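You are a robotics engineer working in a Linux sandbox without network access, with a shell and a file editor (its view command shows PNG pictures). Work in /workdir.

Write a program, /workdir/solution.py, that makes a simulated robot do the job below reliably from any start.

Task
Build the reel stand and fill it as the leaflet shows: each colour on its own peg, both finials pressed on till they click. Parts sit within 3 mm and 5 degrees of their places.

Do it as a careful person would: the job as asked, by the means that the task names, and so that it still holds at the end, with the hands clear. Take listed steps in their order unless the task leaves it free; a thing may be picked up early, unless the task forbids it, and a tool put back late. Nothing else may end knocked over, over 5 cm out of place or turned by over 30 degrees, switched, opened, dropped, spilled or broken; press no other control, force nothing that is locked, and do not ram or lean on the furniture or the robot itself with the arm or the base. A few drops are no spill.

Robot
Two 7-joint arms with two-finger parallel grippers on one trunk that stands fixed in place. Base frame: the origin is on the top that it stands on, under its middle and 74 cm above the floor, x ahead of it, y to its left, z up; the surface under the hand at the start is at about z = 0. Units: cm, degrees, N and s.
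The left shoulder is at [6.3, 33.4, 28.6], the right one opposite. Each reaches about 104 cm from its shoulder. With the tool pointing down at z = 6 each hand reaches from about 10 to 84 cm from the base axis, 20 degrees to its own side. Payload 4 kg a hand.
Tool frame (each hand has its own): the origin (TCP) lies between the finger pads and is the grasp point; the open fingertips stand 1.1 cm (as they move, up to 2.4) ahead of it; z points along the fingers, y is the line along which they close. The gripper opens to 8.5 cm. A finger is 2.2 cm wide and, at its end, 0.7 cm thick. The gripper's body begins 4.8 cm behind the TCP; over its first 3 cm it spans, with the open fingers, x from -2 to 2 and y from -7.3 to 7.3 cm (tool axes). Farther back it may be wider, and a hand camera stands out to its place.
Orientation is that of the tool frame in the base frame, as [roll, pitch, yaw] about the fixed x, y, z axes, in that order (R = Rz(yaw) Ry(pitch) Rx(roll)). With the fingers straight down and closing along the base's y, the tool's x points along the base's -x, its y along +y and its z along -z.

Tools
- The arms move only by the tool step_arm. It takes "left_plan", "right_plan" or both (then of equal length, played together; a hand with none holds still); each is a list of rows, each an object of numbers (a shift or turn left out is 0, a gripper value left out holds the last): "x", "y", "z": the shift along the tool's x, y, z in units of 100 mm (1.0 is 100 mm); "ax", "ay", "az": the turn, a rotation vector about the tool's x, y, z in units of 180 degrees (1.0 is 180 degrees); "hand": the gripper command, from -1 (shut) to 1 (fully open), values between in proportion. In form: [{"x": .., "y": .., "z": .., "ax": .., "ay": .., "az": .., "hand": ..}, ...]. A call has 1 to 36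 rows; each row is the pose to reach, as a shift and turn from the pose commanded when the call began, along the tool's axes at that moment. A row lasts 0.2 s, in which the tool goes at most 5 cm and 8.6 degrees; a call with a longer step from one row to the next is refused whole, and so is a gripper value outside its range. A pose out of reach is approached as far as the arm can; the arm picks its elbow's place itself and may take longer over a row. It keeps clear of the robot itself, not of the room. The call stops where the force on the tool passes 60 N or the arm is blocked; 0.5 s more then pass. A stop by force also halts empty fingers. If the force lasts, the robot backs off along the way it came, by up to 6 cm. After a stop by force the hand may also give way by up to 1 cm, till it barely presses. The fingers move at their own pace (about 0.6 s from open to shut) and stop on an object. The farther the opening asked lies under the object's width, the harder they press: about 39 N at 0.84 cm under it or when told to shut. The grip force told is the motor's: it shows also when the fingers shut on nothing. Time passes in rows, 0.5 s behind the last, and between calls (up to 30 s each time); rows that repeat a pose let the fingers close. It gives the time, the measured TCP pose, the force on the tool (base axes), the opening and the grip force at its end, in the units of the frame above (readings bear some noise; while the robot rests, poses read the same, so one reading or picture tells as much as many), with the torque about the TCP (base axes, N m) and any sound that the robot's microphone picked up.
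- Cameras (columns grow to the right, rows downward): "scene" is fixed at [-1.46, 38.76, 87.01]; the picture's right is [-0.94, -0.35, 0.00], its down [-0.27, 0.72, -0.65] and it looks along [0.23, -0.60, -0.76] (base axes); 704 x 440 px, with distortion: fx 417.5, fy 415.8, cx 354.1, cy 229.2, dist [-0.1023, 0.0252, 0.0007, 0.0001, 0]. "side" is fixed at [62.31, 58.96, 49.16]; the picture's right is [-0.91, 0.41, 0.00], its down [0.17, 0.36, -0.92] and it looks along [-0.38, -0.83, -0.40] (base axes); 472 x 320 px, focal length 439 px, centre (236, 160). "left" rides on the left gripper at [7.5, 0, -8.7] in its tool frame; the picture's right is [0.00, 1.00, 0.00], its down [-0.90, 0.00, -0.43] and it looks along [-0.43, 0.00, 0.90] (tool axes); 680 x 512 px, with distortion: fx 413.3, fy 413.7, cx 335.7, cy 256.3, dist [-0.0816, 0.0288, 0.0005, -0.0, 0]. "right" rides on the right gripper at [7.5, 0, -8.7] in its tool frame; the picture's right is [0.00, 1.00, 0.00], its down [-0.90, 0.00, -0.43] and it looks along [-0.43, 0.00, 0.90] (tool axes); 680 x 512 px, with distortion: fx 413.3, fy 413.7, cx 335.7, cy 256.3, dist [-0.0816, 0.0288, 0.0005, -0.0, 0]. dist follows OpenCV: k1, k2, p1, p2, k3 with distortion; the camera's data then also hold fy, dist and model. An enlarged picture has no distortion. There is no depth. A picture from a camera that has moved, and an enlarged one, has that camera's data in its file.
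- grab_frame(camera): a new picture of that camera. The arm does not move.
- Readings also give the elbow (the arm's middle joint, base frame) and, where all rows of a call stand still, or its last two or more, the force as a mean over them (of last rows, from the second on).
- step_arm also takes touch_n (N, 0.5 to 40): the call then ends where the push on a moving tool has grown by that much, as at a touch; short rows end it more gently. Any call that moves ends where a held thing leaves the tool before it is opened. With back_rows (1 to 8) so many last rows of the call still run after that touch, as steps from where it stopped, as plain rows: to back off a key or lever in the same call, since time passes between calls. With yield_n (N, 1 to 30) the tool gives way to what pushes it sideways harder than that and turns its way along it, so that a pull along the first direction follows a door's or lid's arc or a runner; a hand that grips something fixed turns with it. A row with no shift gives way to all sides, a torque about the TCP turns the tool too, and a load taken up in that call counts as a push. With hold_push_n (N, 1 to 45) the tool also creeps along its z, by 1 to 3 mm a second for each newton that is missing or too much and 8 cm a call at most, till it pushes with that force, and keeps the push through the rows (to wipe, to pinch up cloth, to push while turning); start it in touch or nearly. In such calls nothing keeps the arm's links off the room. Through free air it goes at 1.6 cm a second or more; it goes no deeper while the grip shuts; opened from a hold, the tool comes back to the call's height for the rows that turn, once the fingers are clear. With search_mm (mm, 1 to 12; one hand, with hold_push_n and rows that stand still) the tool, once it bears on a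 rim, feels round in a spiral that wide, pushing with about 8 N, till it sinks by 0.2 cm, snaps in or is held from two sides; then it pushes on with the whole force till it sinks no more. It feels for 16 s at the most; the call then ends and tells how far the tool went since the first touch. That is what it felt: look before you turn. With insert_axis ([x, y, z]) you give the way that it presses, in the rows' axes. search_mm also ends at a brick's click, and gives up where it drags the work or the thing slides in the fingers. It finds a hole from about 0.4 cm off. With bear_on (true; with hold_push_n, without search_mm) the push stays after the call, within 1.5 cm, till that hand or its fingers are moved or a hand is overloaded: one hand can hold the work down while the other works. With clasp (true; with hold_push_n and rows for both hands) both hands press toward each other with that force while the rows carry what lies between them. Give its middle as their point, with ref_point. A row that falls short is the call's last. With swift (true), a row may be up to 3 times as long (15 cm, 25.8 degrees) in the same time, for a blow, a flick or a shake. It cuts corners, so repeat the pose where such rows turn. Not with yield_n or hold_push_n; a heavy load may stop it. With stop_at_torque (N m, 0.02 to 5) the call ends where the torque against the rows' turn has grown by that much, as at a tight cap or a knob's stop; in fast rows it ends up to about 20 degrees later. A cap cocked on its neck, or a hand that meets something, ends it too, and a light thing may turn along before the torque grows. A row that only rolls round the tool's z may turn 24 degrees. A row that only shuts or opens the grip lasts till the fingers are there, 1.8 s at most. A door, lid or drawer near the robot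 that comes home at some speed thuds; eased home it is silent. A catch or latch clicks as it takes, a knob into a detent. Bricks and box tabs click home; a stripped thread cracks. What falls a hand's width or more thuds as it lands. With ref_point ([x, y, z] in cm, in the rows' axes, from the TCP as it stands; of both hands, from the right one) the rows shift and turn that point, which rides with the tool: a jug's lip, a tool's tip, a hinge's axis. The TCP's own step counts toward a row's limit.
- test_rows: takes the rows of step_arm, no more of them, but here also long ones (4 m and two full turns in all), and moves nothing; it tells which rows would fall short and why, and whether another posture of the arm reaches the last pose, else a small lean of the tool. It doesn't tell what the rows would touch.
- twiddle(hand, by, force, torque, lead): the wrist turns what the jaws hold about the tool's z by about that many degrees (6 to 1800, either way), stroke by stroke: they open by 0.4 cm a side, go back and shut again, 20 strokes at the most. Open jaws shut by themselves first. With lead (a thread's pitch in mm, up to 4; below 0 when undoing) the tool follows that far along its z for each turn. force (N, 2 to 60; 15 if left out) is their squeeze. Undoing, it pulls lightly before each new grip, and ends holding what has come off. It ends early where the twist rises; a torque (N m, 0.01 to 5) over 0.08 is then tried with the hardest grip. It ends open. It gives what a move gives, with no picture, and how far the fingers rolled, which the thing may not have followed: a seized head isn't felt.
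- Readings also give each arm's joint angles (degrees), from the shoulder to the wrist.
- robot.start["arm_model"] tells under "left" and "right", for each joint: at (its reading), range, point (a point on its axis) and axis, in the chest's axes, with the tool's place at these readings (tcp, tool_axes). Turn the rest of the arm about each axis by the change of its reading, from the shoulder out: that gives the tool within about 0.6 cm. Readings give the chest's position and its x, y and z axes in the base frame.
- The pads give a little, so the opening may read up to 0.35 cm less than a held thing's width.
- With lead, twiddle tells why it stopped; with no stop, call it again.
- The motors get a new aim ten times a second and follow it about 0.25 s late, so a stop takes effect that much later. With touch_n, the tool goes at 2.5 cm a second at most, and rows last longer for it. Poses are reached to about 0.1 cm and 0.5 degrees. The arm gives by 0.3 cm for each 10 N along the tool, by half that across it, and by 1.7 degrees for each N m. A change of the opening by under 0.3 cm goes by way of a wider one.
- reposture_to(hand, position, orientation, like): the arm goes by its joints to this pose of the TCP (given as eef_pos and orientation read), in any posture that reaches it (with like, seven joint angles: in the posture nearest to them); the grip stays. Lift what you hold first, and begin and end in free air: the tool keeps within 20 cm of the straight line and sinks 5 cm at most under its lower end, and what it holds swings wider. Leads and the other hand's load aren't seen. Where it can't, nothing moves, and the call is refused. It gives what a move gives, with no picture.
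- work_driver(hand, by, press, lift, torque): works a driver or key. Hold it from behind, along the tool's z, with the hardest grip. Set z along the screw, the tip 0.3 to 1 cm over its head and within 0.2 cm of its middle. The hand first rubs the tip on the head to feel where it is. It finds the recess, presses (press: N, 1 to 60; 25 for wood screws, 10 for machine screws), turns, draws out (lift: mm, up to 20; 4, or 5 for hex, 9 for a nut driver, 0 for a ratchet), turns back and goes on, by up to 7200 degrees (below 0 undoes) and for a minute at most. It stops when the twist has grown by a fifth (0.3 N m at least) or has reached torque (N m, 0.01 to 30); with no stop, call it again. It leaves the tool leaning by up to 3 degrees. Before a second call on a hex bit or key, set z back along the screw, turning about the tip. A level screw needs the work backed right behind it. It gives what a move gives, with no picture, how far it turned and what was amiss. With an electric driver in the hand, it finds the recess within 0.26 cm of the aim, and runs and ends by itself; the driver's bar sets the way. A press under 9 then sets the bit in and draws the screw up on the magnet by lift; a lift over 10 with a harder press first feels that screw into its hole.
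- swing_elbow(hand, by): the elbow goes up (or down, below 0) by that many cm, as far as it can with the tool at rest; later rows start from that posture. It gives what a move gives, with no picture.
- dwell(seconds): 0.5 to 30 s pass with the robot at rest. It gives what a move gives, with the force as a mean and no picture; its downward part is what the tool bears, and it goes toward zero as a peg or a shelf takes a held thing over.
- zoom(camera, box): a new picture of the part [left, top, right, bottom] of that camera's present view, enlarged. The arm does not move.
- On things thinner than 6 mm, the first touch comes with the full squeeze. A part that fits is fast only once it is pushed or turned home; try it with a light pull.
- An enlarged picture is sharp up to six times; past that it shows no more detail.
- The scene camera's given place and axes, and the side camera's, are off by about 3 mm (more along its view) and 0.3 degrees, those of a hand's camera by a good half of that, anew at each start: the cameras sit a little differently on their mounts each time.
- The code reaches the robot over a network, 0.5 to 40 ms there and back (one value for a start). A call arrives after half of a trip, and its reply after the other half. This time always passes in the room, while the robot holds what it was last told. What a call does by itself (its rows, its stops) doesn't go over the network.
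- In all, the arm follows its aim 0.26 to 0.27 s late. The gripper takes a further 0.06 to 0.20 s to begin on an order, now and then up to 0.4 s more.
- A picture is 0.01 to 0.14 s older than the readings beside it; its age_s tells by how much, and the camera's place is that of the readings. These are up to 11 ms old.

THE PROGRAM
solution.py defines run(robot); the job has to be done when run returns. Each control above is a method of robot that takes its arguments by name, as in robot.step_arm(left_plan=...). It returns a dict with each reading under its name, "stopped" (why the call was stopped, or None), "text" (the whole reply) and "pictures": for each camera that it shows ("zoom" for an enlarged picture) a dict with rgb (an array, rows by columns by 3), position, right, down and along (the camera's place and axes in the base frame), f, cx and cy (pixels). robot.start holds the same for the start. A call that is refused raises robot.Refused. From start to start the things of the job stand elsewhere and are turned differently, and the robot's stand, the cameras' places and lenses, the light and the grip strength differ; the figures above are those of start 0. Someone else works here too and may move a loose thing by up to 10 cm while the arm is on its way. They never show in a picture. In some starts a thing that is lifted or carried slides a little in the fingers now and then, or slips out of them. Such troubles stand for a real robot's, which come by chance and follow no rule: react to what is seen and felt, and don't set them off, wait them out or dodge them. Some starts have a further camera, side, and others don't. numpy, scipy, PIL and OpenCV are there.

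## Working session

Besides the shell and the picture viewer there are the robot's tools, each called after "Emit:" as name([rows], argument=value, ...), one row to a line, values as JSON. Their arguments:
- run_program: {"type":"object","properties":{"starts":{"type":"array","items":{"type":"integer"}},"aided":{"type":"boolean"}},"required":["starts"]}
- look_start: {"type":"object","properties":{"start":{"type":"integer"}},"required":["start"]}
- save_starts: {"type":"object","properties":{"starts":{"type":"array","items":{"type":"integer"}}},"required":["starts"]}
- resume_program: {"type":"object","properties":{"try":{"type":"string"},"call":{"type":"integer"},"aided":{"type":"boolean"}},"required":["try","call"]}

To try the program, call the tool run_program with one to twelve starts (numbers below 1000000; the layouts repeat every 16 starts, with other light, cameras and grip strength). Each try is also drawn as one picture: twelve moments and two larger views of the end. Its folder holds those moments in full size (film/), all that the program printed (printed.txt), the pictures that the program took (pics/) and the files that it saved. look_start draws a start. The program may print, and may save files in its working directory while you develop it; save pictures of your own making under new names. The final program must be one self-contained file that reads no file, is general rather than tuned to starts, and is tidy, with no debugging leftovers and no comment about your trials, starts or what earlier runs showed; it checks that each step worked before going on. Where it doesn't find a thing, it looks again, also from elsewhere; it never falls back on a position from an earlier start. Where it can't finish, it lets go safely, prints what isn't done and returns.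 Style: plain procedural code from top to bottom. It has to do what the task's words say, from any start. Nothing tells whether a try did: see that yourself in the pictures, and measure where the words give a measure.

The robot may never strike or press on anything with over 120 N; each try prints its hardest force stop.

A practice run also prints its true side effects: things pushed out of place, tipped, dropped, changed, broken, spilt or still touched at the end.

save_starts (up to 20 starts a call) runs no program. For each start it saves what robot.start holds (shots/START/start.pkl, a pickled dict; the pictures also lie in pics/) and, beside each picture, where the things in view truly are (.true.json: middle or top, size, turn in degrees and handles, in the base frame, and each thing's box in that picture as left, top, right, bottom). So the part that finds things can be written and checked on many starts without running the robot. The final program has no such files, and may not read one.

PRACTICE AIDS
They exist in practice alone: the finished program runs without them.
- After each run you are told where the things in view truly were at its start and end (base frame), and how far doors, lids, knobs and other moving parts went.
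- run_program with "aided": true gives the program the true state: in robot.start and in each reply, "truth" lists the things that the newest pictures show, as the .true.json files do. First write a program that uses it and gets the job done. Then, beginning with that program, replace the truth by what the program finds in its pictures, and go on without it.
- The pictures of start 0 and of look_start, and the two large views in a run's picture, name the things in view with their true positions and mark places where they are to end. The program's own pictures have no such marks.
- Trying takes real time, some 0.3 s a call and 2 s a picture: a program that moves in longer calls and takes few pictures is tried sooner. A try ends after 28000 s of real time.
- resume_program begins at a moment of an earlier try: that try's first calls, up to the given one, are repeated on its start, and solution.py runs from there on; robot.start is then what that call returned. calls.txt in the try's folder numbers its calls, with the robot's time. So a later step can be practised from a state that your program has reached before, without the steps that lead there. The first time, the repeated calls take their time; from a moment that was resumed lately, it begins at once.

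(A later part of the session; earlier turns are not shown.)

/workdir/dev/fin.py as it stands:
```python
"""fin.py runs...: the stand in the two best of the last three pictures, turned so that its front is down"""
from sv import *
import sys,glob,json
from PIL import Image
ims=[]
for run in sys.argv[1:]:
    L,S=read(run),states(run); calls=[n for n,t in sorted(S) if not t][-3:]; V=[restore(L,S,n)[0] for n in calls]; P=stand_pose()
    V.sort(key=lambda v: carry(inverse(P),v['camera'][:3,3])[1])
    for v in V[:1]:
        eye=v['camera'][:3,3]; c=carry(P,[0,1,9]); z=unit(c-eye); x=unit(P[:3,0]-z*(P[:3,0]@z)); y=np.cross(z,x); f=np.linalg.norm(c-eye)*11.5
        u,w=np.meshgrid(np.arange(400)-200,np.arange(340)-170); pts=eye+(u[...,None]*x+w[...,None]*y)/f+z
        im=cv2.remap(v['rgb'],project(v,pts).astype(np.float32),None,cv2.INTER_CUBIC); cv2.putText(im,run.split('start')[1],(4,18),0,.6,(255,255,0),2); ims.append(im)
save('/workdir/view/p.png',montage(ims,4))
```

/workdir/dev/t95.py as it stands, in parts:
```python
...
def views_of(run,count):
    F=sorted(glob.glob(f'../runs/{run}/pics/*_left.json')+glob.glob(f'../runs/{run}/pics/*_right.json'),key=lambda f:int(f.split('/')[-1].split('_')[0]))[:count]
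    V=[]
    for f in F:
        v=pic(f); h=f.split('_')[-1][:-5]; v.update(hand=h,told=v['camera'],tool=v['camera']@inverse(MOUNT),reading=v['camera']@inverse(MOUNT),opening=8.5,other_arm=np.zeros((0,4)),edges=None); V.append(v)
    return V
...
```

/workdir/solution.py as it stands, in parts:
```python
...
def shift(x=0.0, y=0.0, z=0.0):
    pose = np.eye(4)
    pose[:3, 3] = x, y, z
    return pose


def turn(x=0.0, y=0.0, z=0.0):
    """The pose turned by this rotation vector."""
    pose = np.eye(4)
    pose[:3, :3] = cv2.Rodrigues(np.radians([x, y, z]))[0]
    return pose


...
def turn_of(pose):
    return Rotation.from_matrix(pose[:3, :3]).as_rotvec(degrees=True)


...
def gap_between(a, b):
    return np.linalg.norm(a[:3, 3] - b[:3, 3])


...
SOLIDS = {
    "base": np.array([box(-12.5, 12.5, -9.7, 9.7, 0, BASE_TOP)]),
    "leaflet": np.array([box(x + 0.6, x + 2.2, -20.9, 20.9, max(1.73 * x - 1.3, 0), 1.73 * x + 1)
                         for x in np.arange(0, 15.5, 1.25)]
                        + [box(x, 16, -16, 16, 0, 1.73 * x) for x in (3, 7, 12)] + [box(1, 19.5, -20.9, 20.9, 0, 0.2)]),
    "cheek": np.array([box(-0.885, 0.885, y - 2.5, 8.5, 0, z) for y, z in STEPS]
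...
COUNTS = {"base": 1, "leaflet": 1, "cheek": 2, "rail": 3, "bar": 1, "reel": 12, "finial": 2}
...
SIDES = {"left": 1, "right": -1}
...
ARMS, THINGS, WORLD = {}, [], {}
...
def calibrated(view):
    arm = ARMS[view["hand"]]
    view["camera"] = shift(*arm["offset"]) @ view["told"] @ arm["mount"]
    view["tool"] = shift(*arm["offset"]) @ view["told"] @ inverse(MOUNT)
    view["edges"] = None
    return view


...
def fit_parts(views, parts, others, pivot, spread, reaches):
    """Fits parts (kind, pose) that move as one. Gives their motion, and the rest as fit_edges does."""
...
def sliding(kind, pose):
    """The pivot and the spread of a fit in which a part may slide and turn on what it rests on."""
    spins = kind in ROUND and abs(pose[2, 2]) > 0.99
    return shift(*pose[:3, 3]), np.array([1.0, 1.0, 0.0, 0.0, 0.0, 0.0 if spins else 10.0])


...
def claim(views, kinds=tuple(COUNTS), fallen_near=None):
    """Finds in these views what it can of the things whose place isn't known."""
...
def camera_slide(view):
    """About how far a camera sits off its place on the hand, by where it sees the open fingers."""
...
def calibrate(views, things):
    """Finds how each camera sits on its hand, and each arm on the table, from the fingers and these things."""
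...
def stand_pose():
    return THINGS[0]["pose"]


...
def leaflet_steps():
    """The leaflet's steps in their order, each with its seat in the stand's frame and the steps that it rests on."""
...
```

Emit:
run_program(starts=[54000,54001,54003,54004,54005,54010,54014,54015])

```text
start 54000: the program ran to its end; ended at 1291 s after 927 calls; force stops 0; side effects: none; picture: runs/029_start54000/film.png
truly, at the start (base frame, cm): reel stand base middle [26.8, -25.7, 0.9], turned 168.0 degrees; stepped cheek middle [30.9, -41.3, 8.4], turned -94.0 degrees; stepped cheek middle [23.5, -50.5, 8.4], turned -87.0 degrees; peg rail middle [38.9, -7.5, 2.2], turned 1.0 degrees; peg rail middle [29.5, -0.3, 2.2], turned -5.0 degrees; peg rail middle [32.9, 13.0, 2.2], turned -163.0 degrees; white thread reel middle [6.1, -56.4, 2.2], turned 30.0 degrees; grey thread reel middle [44.0, -50.8, 2.2], turned 35.0 degrees; brown thread reel middle [36.3, -65.6, 2.2], turned -59.0 degrees; black thread reel middle [36.9, -59.2, 2.2], turned -106.0 degrees; teal thread reel middle [50.8, -58.8, 2.2], turned -6.0 degrees; blue thread reel middle [45.3, -42.9, 2.2], turned 86.0 degrees; purple thread reel middle [27.3, -61.2, 2.2], turned 65.0 degrees; pink thread reel middle [13.6, -42.6, 2.2], turned -99.0 degrees; red thread reel middle [19.4, -57.9, 2.2], turned 148.0 degrees; orange thread reel middle [51.9, -50.8, 2.2], turned 90.0 degrees
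truly, at the end (base frame, cm): reel stand base middle [26.8, -25.7, 0.9], turned 168.0 degrees; stepped cheek middle [37.1, -27.9, 9.4], turned -12.0 degrees; stepped cheek middle [16.6, -23.4, 9.4], turned -12.0 degrees; peg rail middle [27.7, -21.7, 10.8], turned -12.0 degrees; peg rail middle [26.7, -26.6, 8.3], turned -12.0 degrees; peg rail middle [25.6, -31.6, 5.8], turned 168.0 degrees; white thread reel middle [18.9, -30.2, 7.0], turned 107.0 degrees; grey thread reel middle [23.4, -31.1, 7.0], turned -82.0 degrees; brown thread reel middle [27.8, -32.0, 7.0], turned 25.0 degrees; black thread reel middle [32.4, -33.0, 7.0], turned -119.0 degrees; teal thread reel middle [20.0, -25.1, 9.5], turned -170.0 degrees; blue thread reel middle [24.4, -26.1, 9.5], turned -46.0 degrees; purple thread reel middle [29.0, -27.0, 9.5], turned 128.0 degrees; pink thread reel middle [33.5, -28.0, 9.5], turned -96.0 degrees; red thread reel middle [20.9, -20.3, 12.0], turned 150.0 degrees; orange thread reel middle [25.4, -21.3, 12.0], turned 138.0 degrees
A part slipped out of the right hand at the step: brown reel.
The reel stand is built and filled.

start 54001: the program ran to its end; ended at 1212 s after 897 calls; force stops 0; side effects: none; picture: runs/029_start54001/film.png
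truly, at the start (base frame, cm): reel stand base middle [25.7, -27.7, 0.9], turned 6.0 degrees; stepped cheek middle [30.9, -42.5, 8.4], turned -92.0 degrees; stepped cheek middle [27.5, -48.8, 8.4], turned -96.0 degrees; peg rail middle [29.9, -9.4, 2.2], turned 2.0 degrees; peg rail middle [42.3, 0.7, 2.2], turned -9.0 degrees; peg rail middle [16.7, 11.4, 2.2], turned -5.0 degrees; white thread reel middle [27.3, -57.3, 2.2], turned -84.0 degrees; grey thread reel middle [22.1, -58.0, 2.2], turned -132.0 degrees; brown thread reel middle [49.4, -71.5, 2.2], turned 91.0 degrees; black thread reel middle [46.4, -61.0, 2.2], turned -31.0 degrees; teal thread reel middle [1.5, -40.6, 2.2], turned -72.0 degrees; blue thread reel middle [17.6, -66.0, 2.2], turned 24.0 degrees; purple thread reel middle [28.6, -67.0, 2.2], turned -87.0 degrees; pink thread reel middle [39.1, -60.7, 2.2], turned 68.0 degrees; red thread reel middle [12.9, -43.6, 2.2], turned 123.0 degrees; orange thread reel middle [30.8, -77.0, 2.2], turned -159.0 degrees
truly, at the end (base frame, cm): reel stand base middle [25.7, -27.7, 0.9], turned 6.0 degrees; stepped cheek middle [36.1, -26.5, 9.4], turned 6.0 degrees; stepped cheek middle [15.2, -28.9, 9.4], turned 7.0 degrees; peg rail middle [25.3, -23.7, 10.8], turned 6.0 degrees; peg rail middle [26.4, -33.7, 5.8], turned 6.0 degrees; peg rail middle [25.8, -28.8, 8.3], turned 6.0 degrees; white thread reel middle [19.5, -34.5, 7.0], turned -138.0 degrees; grey thread reel middle [24.1, -34.1, 7.0], turned -110.0 degrees; brown thread reel middle [28.6, -33.5, 7.0], turned -20.0 degrees; black thread reel middle [33.2, -33.0, 7.0], turned -70.0 degrees; teal thread reel middle [19.0, -29.6, 9.5], turned -6.0 degrees; blue thread reel middle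 [23.5, -29.1, 9.5], turned 15.0 degrees; purple thread reel middle [28.1, -28.5, 9.5], turned -5.0 degrees; pink thread reel middle [32.7, -27.9, 9.5], turned 74.0 degrees; red thread reel middle [18.5, -24.4, 12.0], turned -156.0 degrees; orange thread reel middle [23.0, -23.9, 12.0], turned 163.0 degrees
The reel stand is built and filled.

start 54003: the program ran to its end; ended at 1306 s after 924 calls; force stops 0; side effects: none; picture: runs/029_start54003/film.png
truly, at the start (base frame, cm): reel stand base middle [30.4, -2.6, 0.9], turned -90.0 degrees; stepped cheek middle [35.5, -19.7, 8.4], turned -97.0 degrees; stepped cheek middle [22.6, -27.6, 8.4], turned -81.0 degrees; peg rail middle [30.6, 13.7, 2.2], turned 0.0 degrees; peg rail middle [28.4, 22.3, 2.2], turned 12.0 degrees; peg rail middle [30.2, 36.4, 2.2], turned -170.0 degrees; white thread reel middle [56.9, -28.7, 2.2], turned -17.0 degrees; grey thread reel middle [35.2, -29.4, 2.2], turned -39.0 degrees; brown thread reel middle [6.2, -14.9, 2.2], turned 110.0 degrees; black thread reel middle [57.5, -42.8, 2.2], turned -174.0 degrees; teal thread reel middle [46.2, -54.5, 2.2], turned -10.0 degrees; blue thread reel middle [41.0, -27.8, 2.2], turned -45.0 degrees; purple thread reel middle [16.8, -35.4, 2.2], turned 88.0 degrees; pink thread reel middle [14.9, -16.4, 2.2], turned 109.0 degrees; red thread reel middle [23.4, -39.9, 2.2], turned -92.0 degrees; orange thread reel middle [27.3, -48.7, 2.2], turned 17.0 degrees
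truly, at the end (base frame, cm): reel stand base middle [30.4, -2.5, 0.9], turned -90.0 degrees; stepped cheek middle [30.3, 7.9, 9.4], turned -90.0 degrees; stepped cheek middle [30.4, -13.0, 9.4], turned -90.0 degrees; peg rail middle [34.3, -2.6, 10.8], turned -90.0 degrees; peg rail middle [24.3, -2.6, 5.8], turned 90.0 degrees; peg rail middle [29.3, -2.6, 8.3], turned -90.0 degrees; white thread reel middle [24.3, 4.3, 7.0], turned 43.0 degrees; grey thread reel middle [24.3, -0.3, 7.0], turned -9.0 degrees; brown thread reel middle [24.3, -4.9, 7.0], turned -115.0 degrees; black thread reel middle [24.3, -9.5, 7.0], turned -114.0 degrees; teal thread reel middle [29.3, 4.2, 9.5], turned 5.0 degrees; blue thread reel middle [29.2, -0.4, 9.5], turned -90.0 degrees; purple thread reel middle [29.3, -4.9, 9.5], turned -77.0 degrees; pink thread reel middle [29.3, -9.6, 9.5], turned 35.0 degrees; red thread reel middle [34.2, 4.3, 12.0], turned -31.0 degrees; orange thread reel middle [34.3, -0.3, 12.0], turned -118.0 degrees
The reel stand is built and filled.

start 54004: the program ran to its end; ended at 1239 s after 915 calls; force stops 0; side effects: none; picture: runs/029_start54004/film.png
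truly, at the start (base frame, cm): reel stand base middle [24.8, -34.1, 0.9], turned -79.0 degrees; stepped cheek middle [28.3, -52.1, 8.4], turned -95.0 degrees; stepped cheek middle [28.6, -57.1, 8.4], turned -90.0 degrees; peg rail middle [35.9, -15.9, 2.2], turned 3.0 degrees; peg rail middle [54.1, -9.1, 2.2], turned -177.0 degrees; peg rail middle [18.8, 2.1, 2.2], turned -169.0 degrees; white thread reel middle [32.3, -83.2, 2.2], turned 64.0 degrees; grey thread reel middle [47.1, -74.7, 2.2], turned 31.0 degrees; brown thread reel middle [41.7, -45.4, 2.2], turned 94.0 degrees; black thread reel middle [47.8, -58.9, 2.2], turned 142.0 degrees; teal thread reel middle [11.2, -83.4, 2.2], turned -106.0 degrees; blue thread reel middle [1.5, -63.9, 2.2], turned -113.0 degrees; purple thread reel middle [26.1, -73.9, 2.2], turned -149.0 degrees; pink thread reel middle [42.5, -54.0, 2.2], turned 176.0 degrees; red thread reel middle [41.2, -64.9, 2.2], turned -160.0 degrees; orange thread reel middle [29.6, -63.5, 2.2], turned 91.0 degrees
truly, at the end (base frame, cm): reel stand base middle [24.8, -34.1, 0.9], turned -79.0 degrees; stepped cheek middle [22.7, -23.8, 9.4], turned 101.0 degrees; stepped cheek middle [26.9, -44.4, 9.4], turned 101.0 degrees; peg rail middle [30.7, -33.0, 5.8], turned -79.0 degrees; peg rail middle [20.9, -34.9, 10.8], turned 101.0 degrees; peg rail middle [25.8, -34.0, 8.3], turned 101.0 degrees; white thread reel middle [32.1, -39.8, 7.0], turned 75.0 degrees; grey thread reel middle [31.2, -35.3, 7.0], turned -47.0 degrees; brown thread reel middle [30.3, -30.8, 7.0], turned 61.0 degrees; black thread reel middle [29.4, -26.3, 7.0], turned -131.0 degrees; teal thread reel middle [27.2, -40.7, 9.5], turned -80.0 degrees; blue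 thread reel middle [26.3, -36.2, 9.5], turned -42.0 degrees; purple thread reel middle [25.4, -31.7, 9.5], turned 178.0 degrees; pink thread reel middle [24.5, -27.2, 9.5], turned -112.0 degrees; red thread reel middle [22.3, -41.6, 12.0], turned -118.0 degrees; orange thread reel middle [21.4, -37.2, 12.0], turned 72.0 degrees
The reel stand is built and filled.

start 54005: the program ran to its end; ended at 1383 s after 989 calls; force stops 0; side effects: none; picture: runs/029_start54005/film.png
truly, at the start (base frame, cm): reel stand base middle [29.2, 4.4, 0.9], turned -94.0 degrees; stepped cheek middle [28.1, -12.8, 8.4], turned -86.0 degrees; stepped cheek middle [28.2, -18.5, 8.4], turned -91.0 degrees; peg rail middle [27.7, 21.6, 2.2], turned 0.0 degrees; peg rail middle [31.5, 29.2, 2.2], turned 5.0 degrees; peg rail middle [30.5, 37.6, 2.2], turned 3.0 degrees; white thread reel middle [47.9, -37.2, 2.2], turned 51.0 degrees; grey thread reel middle [43.2, -12.7, 2.2], turned 93.0 degrees; brown thread reel middle [23.9, -29.2, 2.2], turned 44.0 degrees; black thread reel middle [57.0, -31.6, 2.2], turned 141.0 degrees; teal thread reel middle [54.5, -20.2, 2.2], turned 143.0 degrees; blue thread reel middle [30.9, -24.1, 2.2], turned 92.0 degrees; purple thread reel middle [13.7, -26.1, 2.2], turned 61.0 degrees; pink thread reel middle [11.9, -3.6, 2.2], turned 144.0 degrees; red thread reel middle [12.2, -12.2, 2.2], turned -14.0 degrees; orange thread reel middle [30.6, -35.0, 2.2], turned 137.0 degrees
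truly, at the end (base frame, cm): reel stand base middle [29.2, 4.4, 0.9], turned -94.0 degrees; stepped cheek middle [30.0, 14.9, 9.4], turned -94.0 degrees; stepped cheek middle [28.4, -6.1, 9.4], turned -94.0 degrees; peg rail middle [33.2, 4.1, 10.8], turned -94.0 degrees; peg rail middle [23.2, 4.9, 5.8], turned 85.0 degrees; peg rail middle [28.1, 4.5, 8.3], turned -94.0 degrees; white thread reel middle [23.7, 11.8, 7.0], turned 151.0 degrees; grey thread reel middle [23.3, 7.2, 7.0], turned 134.0 degrees; brown thread reel middle [23.0, 2.6, 7.0], turned 84.0 degrees; black thread reel middle [22.6, -2.0, 7.0], turned -134.0 degrees; teal thread reel middle [28.6, 11.4, 9.5], turned 153.0 degrees; blue thread reel middle [28.4, 6.8, 9.5], turned 177.0 degrees; purple thread reel middle [27.9, 2.2, 9.5], turned -94.0 degrees; pink thread reel middle [27.7, -2.4, 9.5], turned 49.0 degrees; red thread reel middle [33.7, 11.0, 12.0], turned 57.0 degrees; orange thread reel middle [33.4, 6.4, 12.0], turned 133.0 degrees
The reel stand is built and filled.

start 54010: the program ran to its end; ended at 1293 s after 912 calls; force stops 0; side effects: none; picture: runs/029_start54010/film.png
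truly, at the start (base frame, cm): reel stand base middle [34.9, 17.1, 0.9], turned -85.0 degrees; stepped cheek middle [26.3, -0.9, 8.4], turned -104.0 degrees; stepped cheek middle [27.5, -10.8, 8.4], turned -115.0 degrees; peg rail middle [36.1, 34.1, 2.2], turned -2.0 degrees; peg rail middle [39.2, 56.0, 2.2], turned 5.0 degrees; peg rail middle [22.2, 42.7, 2.2], turned -169.0 degrees; white thread reel middle [10.0, -22.3, 2.2], turned 65.0 degrees; grey thread reel middle [6.5, -12.8, 2.2], turned -135.0 degrees; brown thread reel middle [38.8, -27.0, 2.2], turned -7.0 degrees; black thread reel middle [43.0, -16.7, 2.2], turned -117.0 degrees; teal thread reel middle [44.5, -32.5, 2.2], turned -6.0 degrees; blue thread reel middle [52.6, -16.7, 2.2], turned -94.0 degrees; purple thread reel middle [33.8, -25.3, 2.2], turned 178.0 degrees; pink thread reel middle [6.5, 10.3, 2.2], turned 127.0 degrees; red thread reel middle [18.9, 10.1, 2.2], turned -25.0 degrees; orange thread reel middle [65.5, -18.8, 2.2], turned -70.0 degrees
truly, at the end (base frame, cm): reel stand base middle [34.9, 17.1, 0.9], turned -85.0 degrees; stepped cheek middle [34.0, 27.6, 9.4], turned -85.0 degrees; stepped cheek middle [35.7, 6.6, 9.4], turned -85.0 degrees; peg rail middle [38.9, 17.4, 10.8], turned -85.0 degrees; peg rail middle [28.9, 16.6, 5.8], turned -85.0 degrees; peg rail middle [33.8, 17.1, 8.3], turned 95.0 degrees; white thread reel middle [28.3, 23.4, 7.0], turned 25.0 degrees; grey thread reel middle [28.7, 18.9, 7.0], turned 94.0 degrees; brown thread reel middle [29.1, 14.3, 7.0], turned 28.0 degrees; black thread reel middle [29.5, 9.7, 7.0], turned 172.0 degrees; teal thread reel middle [33.3, 23.9, 9.5], turned 103.0 degrees; blue thread reel middle [33.7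, 19.3, 9.5], turned -7.0 degrees; purple thread reel middle [34.1, 14.9, 9.5], turned -117.0 degrees; pink thread reel middle [34.5, 10.2, 9.5], turned 27.0 degrees; red thread reel middle [38.3, 24.3, 12.0], turned -95.0 degrees; orange thread reel middle [38.6, 19.6, 12.0], turned 54.0 degrees
The reel stand is built and filled.

start 54014: the program ran to its end; ended at 1349 s after 961 calls; force stops 0; side effects: none; picture: runs/029_start54014/film.png
truly, at the start (base frame, cm): reel stand base middle [22.8, 6.6, 0.9], turned -164.0 degrees; stepped cheek middle [19.3, -11.4, 8.4], turned -86.0 degrees; stepped cheek middle [30.5, -16.7, 8.4], turned -90.0 degrees; peg rail middle [34.9, 25.3, 2.2], turned 0.0 degrees; peg rail middle [27.7, 32.2, 2.2], turned 0.0 degrees; peg rail middle [30.9, 44.7, 2.2], turned -164.0 degrees; white thread reel middle [26.7, -27.2, 2.2], turned 125.0 degrees; grey thread reel middle [55.3, -33.2, 2.2], turned -81.0 degrees; brown thread reel middle [35.5, -10.3, 2.2], turned 29.0 degrees; black thread reel middle [34.9, -21.2, 2.2], turned 43.0 degrees; teal thread reel middle [46.3, -48.3, 2.2], turned -40.0 degrees; blue thread reel middle [47.1, -22.1, 2.2], turned -34.0 degrees; purple thread reel middle [24.5, -44.4, 2.2], turned -68.0 degrees; pink thread reel middle [16.9, -45.5, 2.2], turned -144.0 degrees; red thread reel middle [43.1, -34.3, 2.2], turned -57.0 degrees; orange thread reel middle [42.4, -27.9, 2.2], turned -7.0 degrees
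truly, at the end (base frame, cm): reel stand base middle [22.8, 6.6, 0.9], turned -164.0 degrees; stepped cheek middle [12.8, 3.7, 9.4], turned -164.0 degrees; stepped cheek middle [33.0, 9.5, 9.4], turned -164.0 degrees; peg rail middle [22.6, 7.6, 8.3], turned -164.0 degrees; peg rail middle [21.2, 12.4, 5.8], turned 16.0 degrees; peg rail middle [24.0, 2.8, 10.8], turned -164.0 degrees; white thread reel middle [27.9, 14.3, 7.0], turned 141.0 degrees; grey thread reel middle [23.5, 13.1, 7.0], turned 60.0 degrees; brown thread reel middle [19.0, 11.9, 7.0], turned 120.0 degrees; black thread reel middle [14.6, 10.6, 7.0], turned 179.0 degrees; teal thread reel middle [29.2, 9.5, 9.5], turned -114.0 degrees; blue thread reel middle [24.7, 8.2, 9.5], turned -78.0 degrees; purple thread reel middle [20.3, 6.9, 9.5], turned -97.0 degrees; pink thread reel middle [15.9, 5.6, 9.5], turned 171.0 degrees; red thread reel middle [30.6, 4.7, 12.0], turned -41.0 degrees; orange thread reel middle [26.2, 3.5, 12.0], turned 55.0 degrees
The reel stand is built and filled.

start 54015: the program ran to its end; ended at 1340 s after 960 calls; force stops 0; side effects: none; picture: runs/029_start54015/film.png
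truly, at the start (base frame, cm): reel stand base middle [23.9, 14.8, 0.9], turned 168.0 degrees; stepped cheek middle [28.9, -1.1, 8.4], turned -87.0 degrees; stepped cheek middle [23.5, -5.9, 8.4], turned -87.0 degrees; peg rail middle [33.6, 32.9, 2.2], turned -176.0 degrees; peg rail middle [38.4, 40.9, 2.2], turned -4.0 degrees; peg rail middle [29.7, 52.2, 2.2], turned 7.0 degrees; white thread reel middle [20.4, -18.5, 2.2], turned -145.0 degrees; grey thread reel middle [26.7, -26.4, 2.2], turned 31.0 degrees; brown thread reel middle [33.5, -33.3, 2.2], turned -166.0 degrees; black thread reel middle [50.2, -2.7, 2.2], turned -175.0 degrees; teal thread reel middle [49.3, 7.1, 2.2], turned -16.0 degrees; blue thread reel middle [10.7, -6.0, 2.2], turned -58.0 degrees; purple thread reel middle [35.6, -8.6, 2.2], turned 150.0 degrees; pink thread reel middle [37.0, -18.6, 2.2], turned -142.0 degrees; red thread reel middle [63.0, -12.1, 2.2], turned -7.0 degrees; orange thread reel middle [43.6, -31.1, 2.2], turned 101.0 degrees
truly, at the end (base frame, cm): reel stand base middle [23.8, 14.9, 0.9], turned 168.0 degrees; stepped cheek middle [13.6, 17.0, 9.4], turned 169.0 degrees; stepped cheek middle [34.1, 12.8, 9.4], turned 168.0 degrees; peg rail middle [25.0, 20.8, 5.8], turned -12.0 degrees; peg rail middle [24.0, 15.8, 8.3], turned -12.0 degrees; peg rail middle [23.1, 11.0, 10.8], turned -12.0 degrees; white thread reel middle [31.8, 19.5, 7.0], turned -126.0 degrees; grey thread reel middle [27.2, 20.4, 7.0], turned 49.0 degrees; brown thread reel middle [22.8, 21.3, 7.0], turned -133.0 degrees; black thread reel middle [18.3, 22.2, 7.0], turned 174.0 degrees; teal thread reel middle [30.8, 14.5, 9.5], turned -118.0 degrees; blue thread reel middle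 [26.4, 15.4, 9.5], turned -55.0 degrees; purple thread reel middle [21.9, 16.3, 9.5], turned 153.0 degrees; pink thread reel middle [17.3, 17.2, 9.5], turned -49.0 degrees; red thread reel middle [29.8, 9.6, 12.0], turned -64.0 degrees; orange thread reel middle [25.3, 10.5, 12.0], turned 164.0 degrees
The reel stand is built and filled.
```

```bash
cd /workdir/dev; R=$(cd ../runs; ls -d 028_* 029_*); python3 fin2.py $R; cat > t96.py <<'E'
import sys; runs=sys.argv[1:]; sys.argv=sys.argv[:1]
from t95 import *
for run in runs:
    A=views_of(run,999); V,E=A[:11],A[-3:]
    THINGS[:]=[{"kind": kind, "state": "lost", "pose": shift(30), "tint": None, "failed": [], "searches": 0} for kind, count in COUNTS.items() for _ in range(count)]
    for h in SIDES: ARMS[h]={'holds':None,'offset':np.zeros(3),'mount':np.eye(4),'bias':np.zeros(3)}
    for v in V[:2]: ARMS[v['hand']]['mount']=shift(*camera_slide(v))
    for v in V: calibrated(v)
    WORLD.update(walls=[],left_end=150); claim(V[:5],['base']); calibrate(V,THINGS[:1]); WORLD['left_end']=stand_pose()[1,3]+38
    claim(V,['leaflet']); t=THINGS[1]
    for v in E: calibrated(v)
    if int(run.split('start')[1])%16 in (0,4,7,13): pass
    base=stand_pose(); res=[]
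    for flip in (0,180):
        P=base@turn(z=flip); steps=leaflet_steps(); parts=[('base',P)]+[(s['kind'],P@s['seat']) for s in steps]
        m,_,sh,n=fit_parts(E,parts[:6],[],P,(.3,.3,.05,0,0,1),(.6,.3,.15,.08)); res.append((sh,[(k,m@p) for k,p in parts]))
    sh,parts=max(res,key=lambda r:r[0]); worst={}
    for i,(k,p) in enumerate(parts[1:],1):
        oth=[(q,SOLIDS[j]) for a,(j,q) in enumerate(parts) if a!=i]
        m,_,s,n=fit_parts(E,[(k,p)],oth,p,(.3,.3,.3,0,0,0),(.4,.2,.1)); d=np.linalg.norm((m@p-p)[:3,3]); w=worst.setdefault(k,[0,1]); w[0]=max(w[0],d); w[1]=min(w[1],s)
    m,_,s,n=fit_parts(E,[('leaflet',t['pose'])],[(q,SOLIDS[j]) for j,q in parts],*sliding('leaflet',t['pose']),(.6,.3,.15))
    print(run[-5:],' '.join('%s %.2f/%.2f'%(k,*w) for k,w in worst.items()),'| leaflet %s moved %.1f cm %.1f deg share %.2f/%d'%(t['state'],gap_between(m@t['pose'],t['pose']),turn_of(m)[2],s,n),flush=True)
E
export OMP_NUM_THREADS=1 OPENBLAS_NUM_THREADS=1; set -- $R; (timeout 280 python3 t96.py ${@:1:5} > /tmp/a.txt 2>&1 & timeout 280 python3 t96.py ${@:6:5} > /tmp/b.txt 2>&1; wait); cat /tmp/a.txt /tmp/b.txt; cd ..; cmp solution.py runs/029_start54000/solution.py && cmp solution.py runs/028_start53010/solution.py && echo "same file as tried"; grep -cE "dbg|open\(|pickle|truth" solution.py
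```

```text
53010 cheek 0.15/0.82 rail 0.09/0.79 reel 0.19/0.89 bar 0.09/0.93 finial 0.05/0.78 | leaflet loose moved 0.1 cm 0.4 deg share 0.66/205
53015 cheek 0.04/0.86 rail 0.09/0.86 reel 0.15/0.87 bar 0.05/0.94 finial 0.08/0.92 | leaflet loose moved 0.2 cm 0.2 deg share 0.81/188
54000 cheek 0.15/0.87 rail 0.12/0.77 reel 0.13/0.85 bar 0.12/0.92 finial 0.11/0.84 | leaflet loose moved 0.2 cm 0.2 deg share 0.92/173
54001 cheek 0.13/0.89 rail 0.12/0.85 reel 0.15/0.85 bar 0.12/0.95 finial 0.09/0.90 | leaflet loose moved 0.1 cm 0.3 deg share 0.88/163
54003 cheek 0.08/0.81 rail 0.06/0.75 reel 0.20/0.81 bar 0.10/0.95 finial 0.05/0.87 | leaflet loose moved 0.0 cm 0.1 deg share 0.81/205
54004 cheek 0.13/0.82 rail 0.03/0.80 reel 0.17/0.83 bar 0.06/0.99 finial 0.05/0.93 | leaflet loose moved 0.2 cm 0.2 deg share 0.82/145
54005 cheek 0.10/0.81 rail 0.07/0.75 reel 0.19/0.83 bar 0.07/0.86 finial 0.05/0.84 | leaflet loose moved 0.2 cm 0.4 deg share 0.69/211
54010 cheek 0.06/0.90 rail 0.06/0.81 reel 0.15/0.90 bar 0.06/0.95 finial 0.04/0.85 | leaflet loose moved 0.1 cm 0.4 deg share 0.63/179
54014 cheek 0.22/0.88 rail 0.08/0.88 reel 0.16/0.89 bar 0.08/0.97 finial 0.06/0.82 | leaflet loose moved 0.5 cm 0.1 deg share 0.87/179
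54015 cheek 0.26/0.87 rail 0.09/0.88 reel 0.18/0.91 bar 0.05/0.91 finial 0.03/0.89 | leaflet loose moved 0.1 cm 0.1 deg share 0.63/202
same file as tried
0
```

View /workdir/view/p.png

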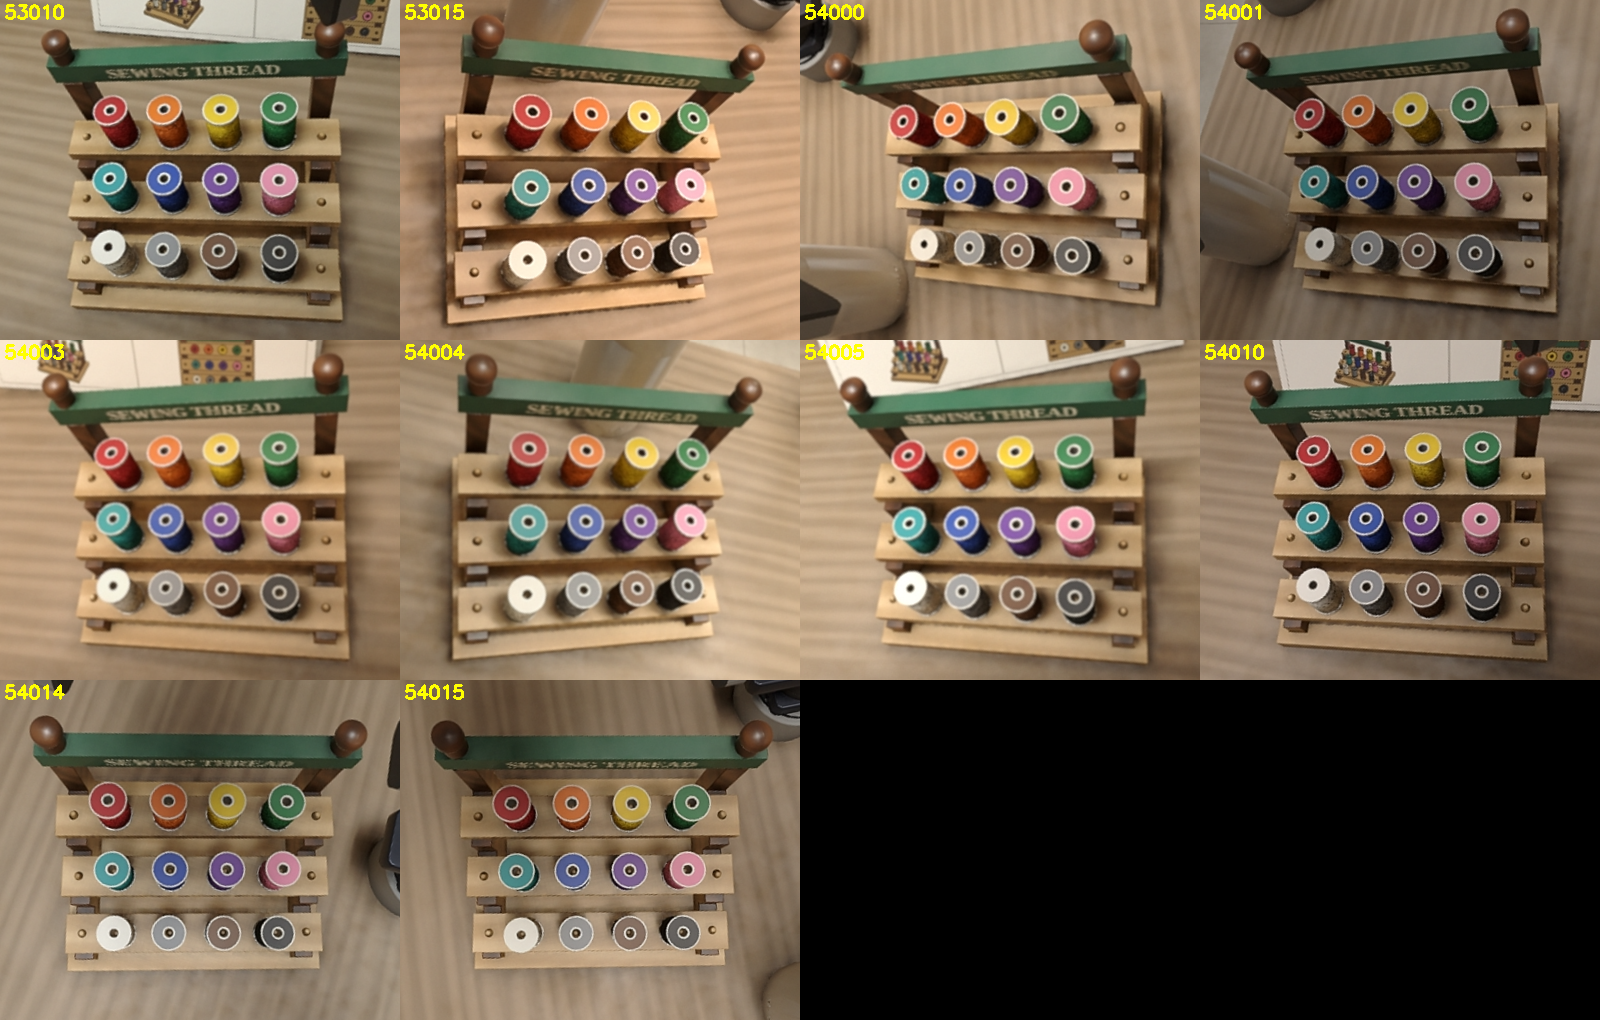

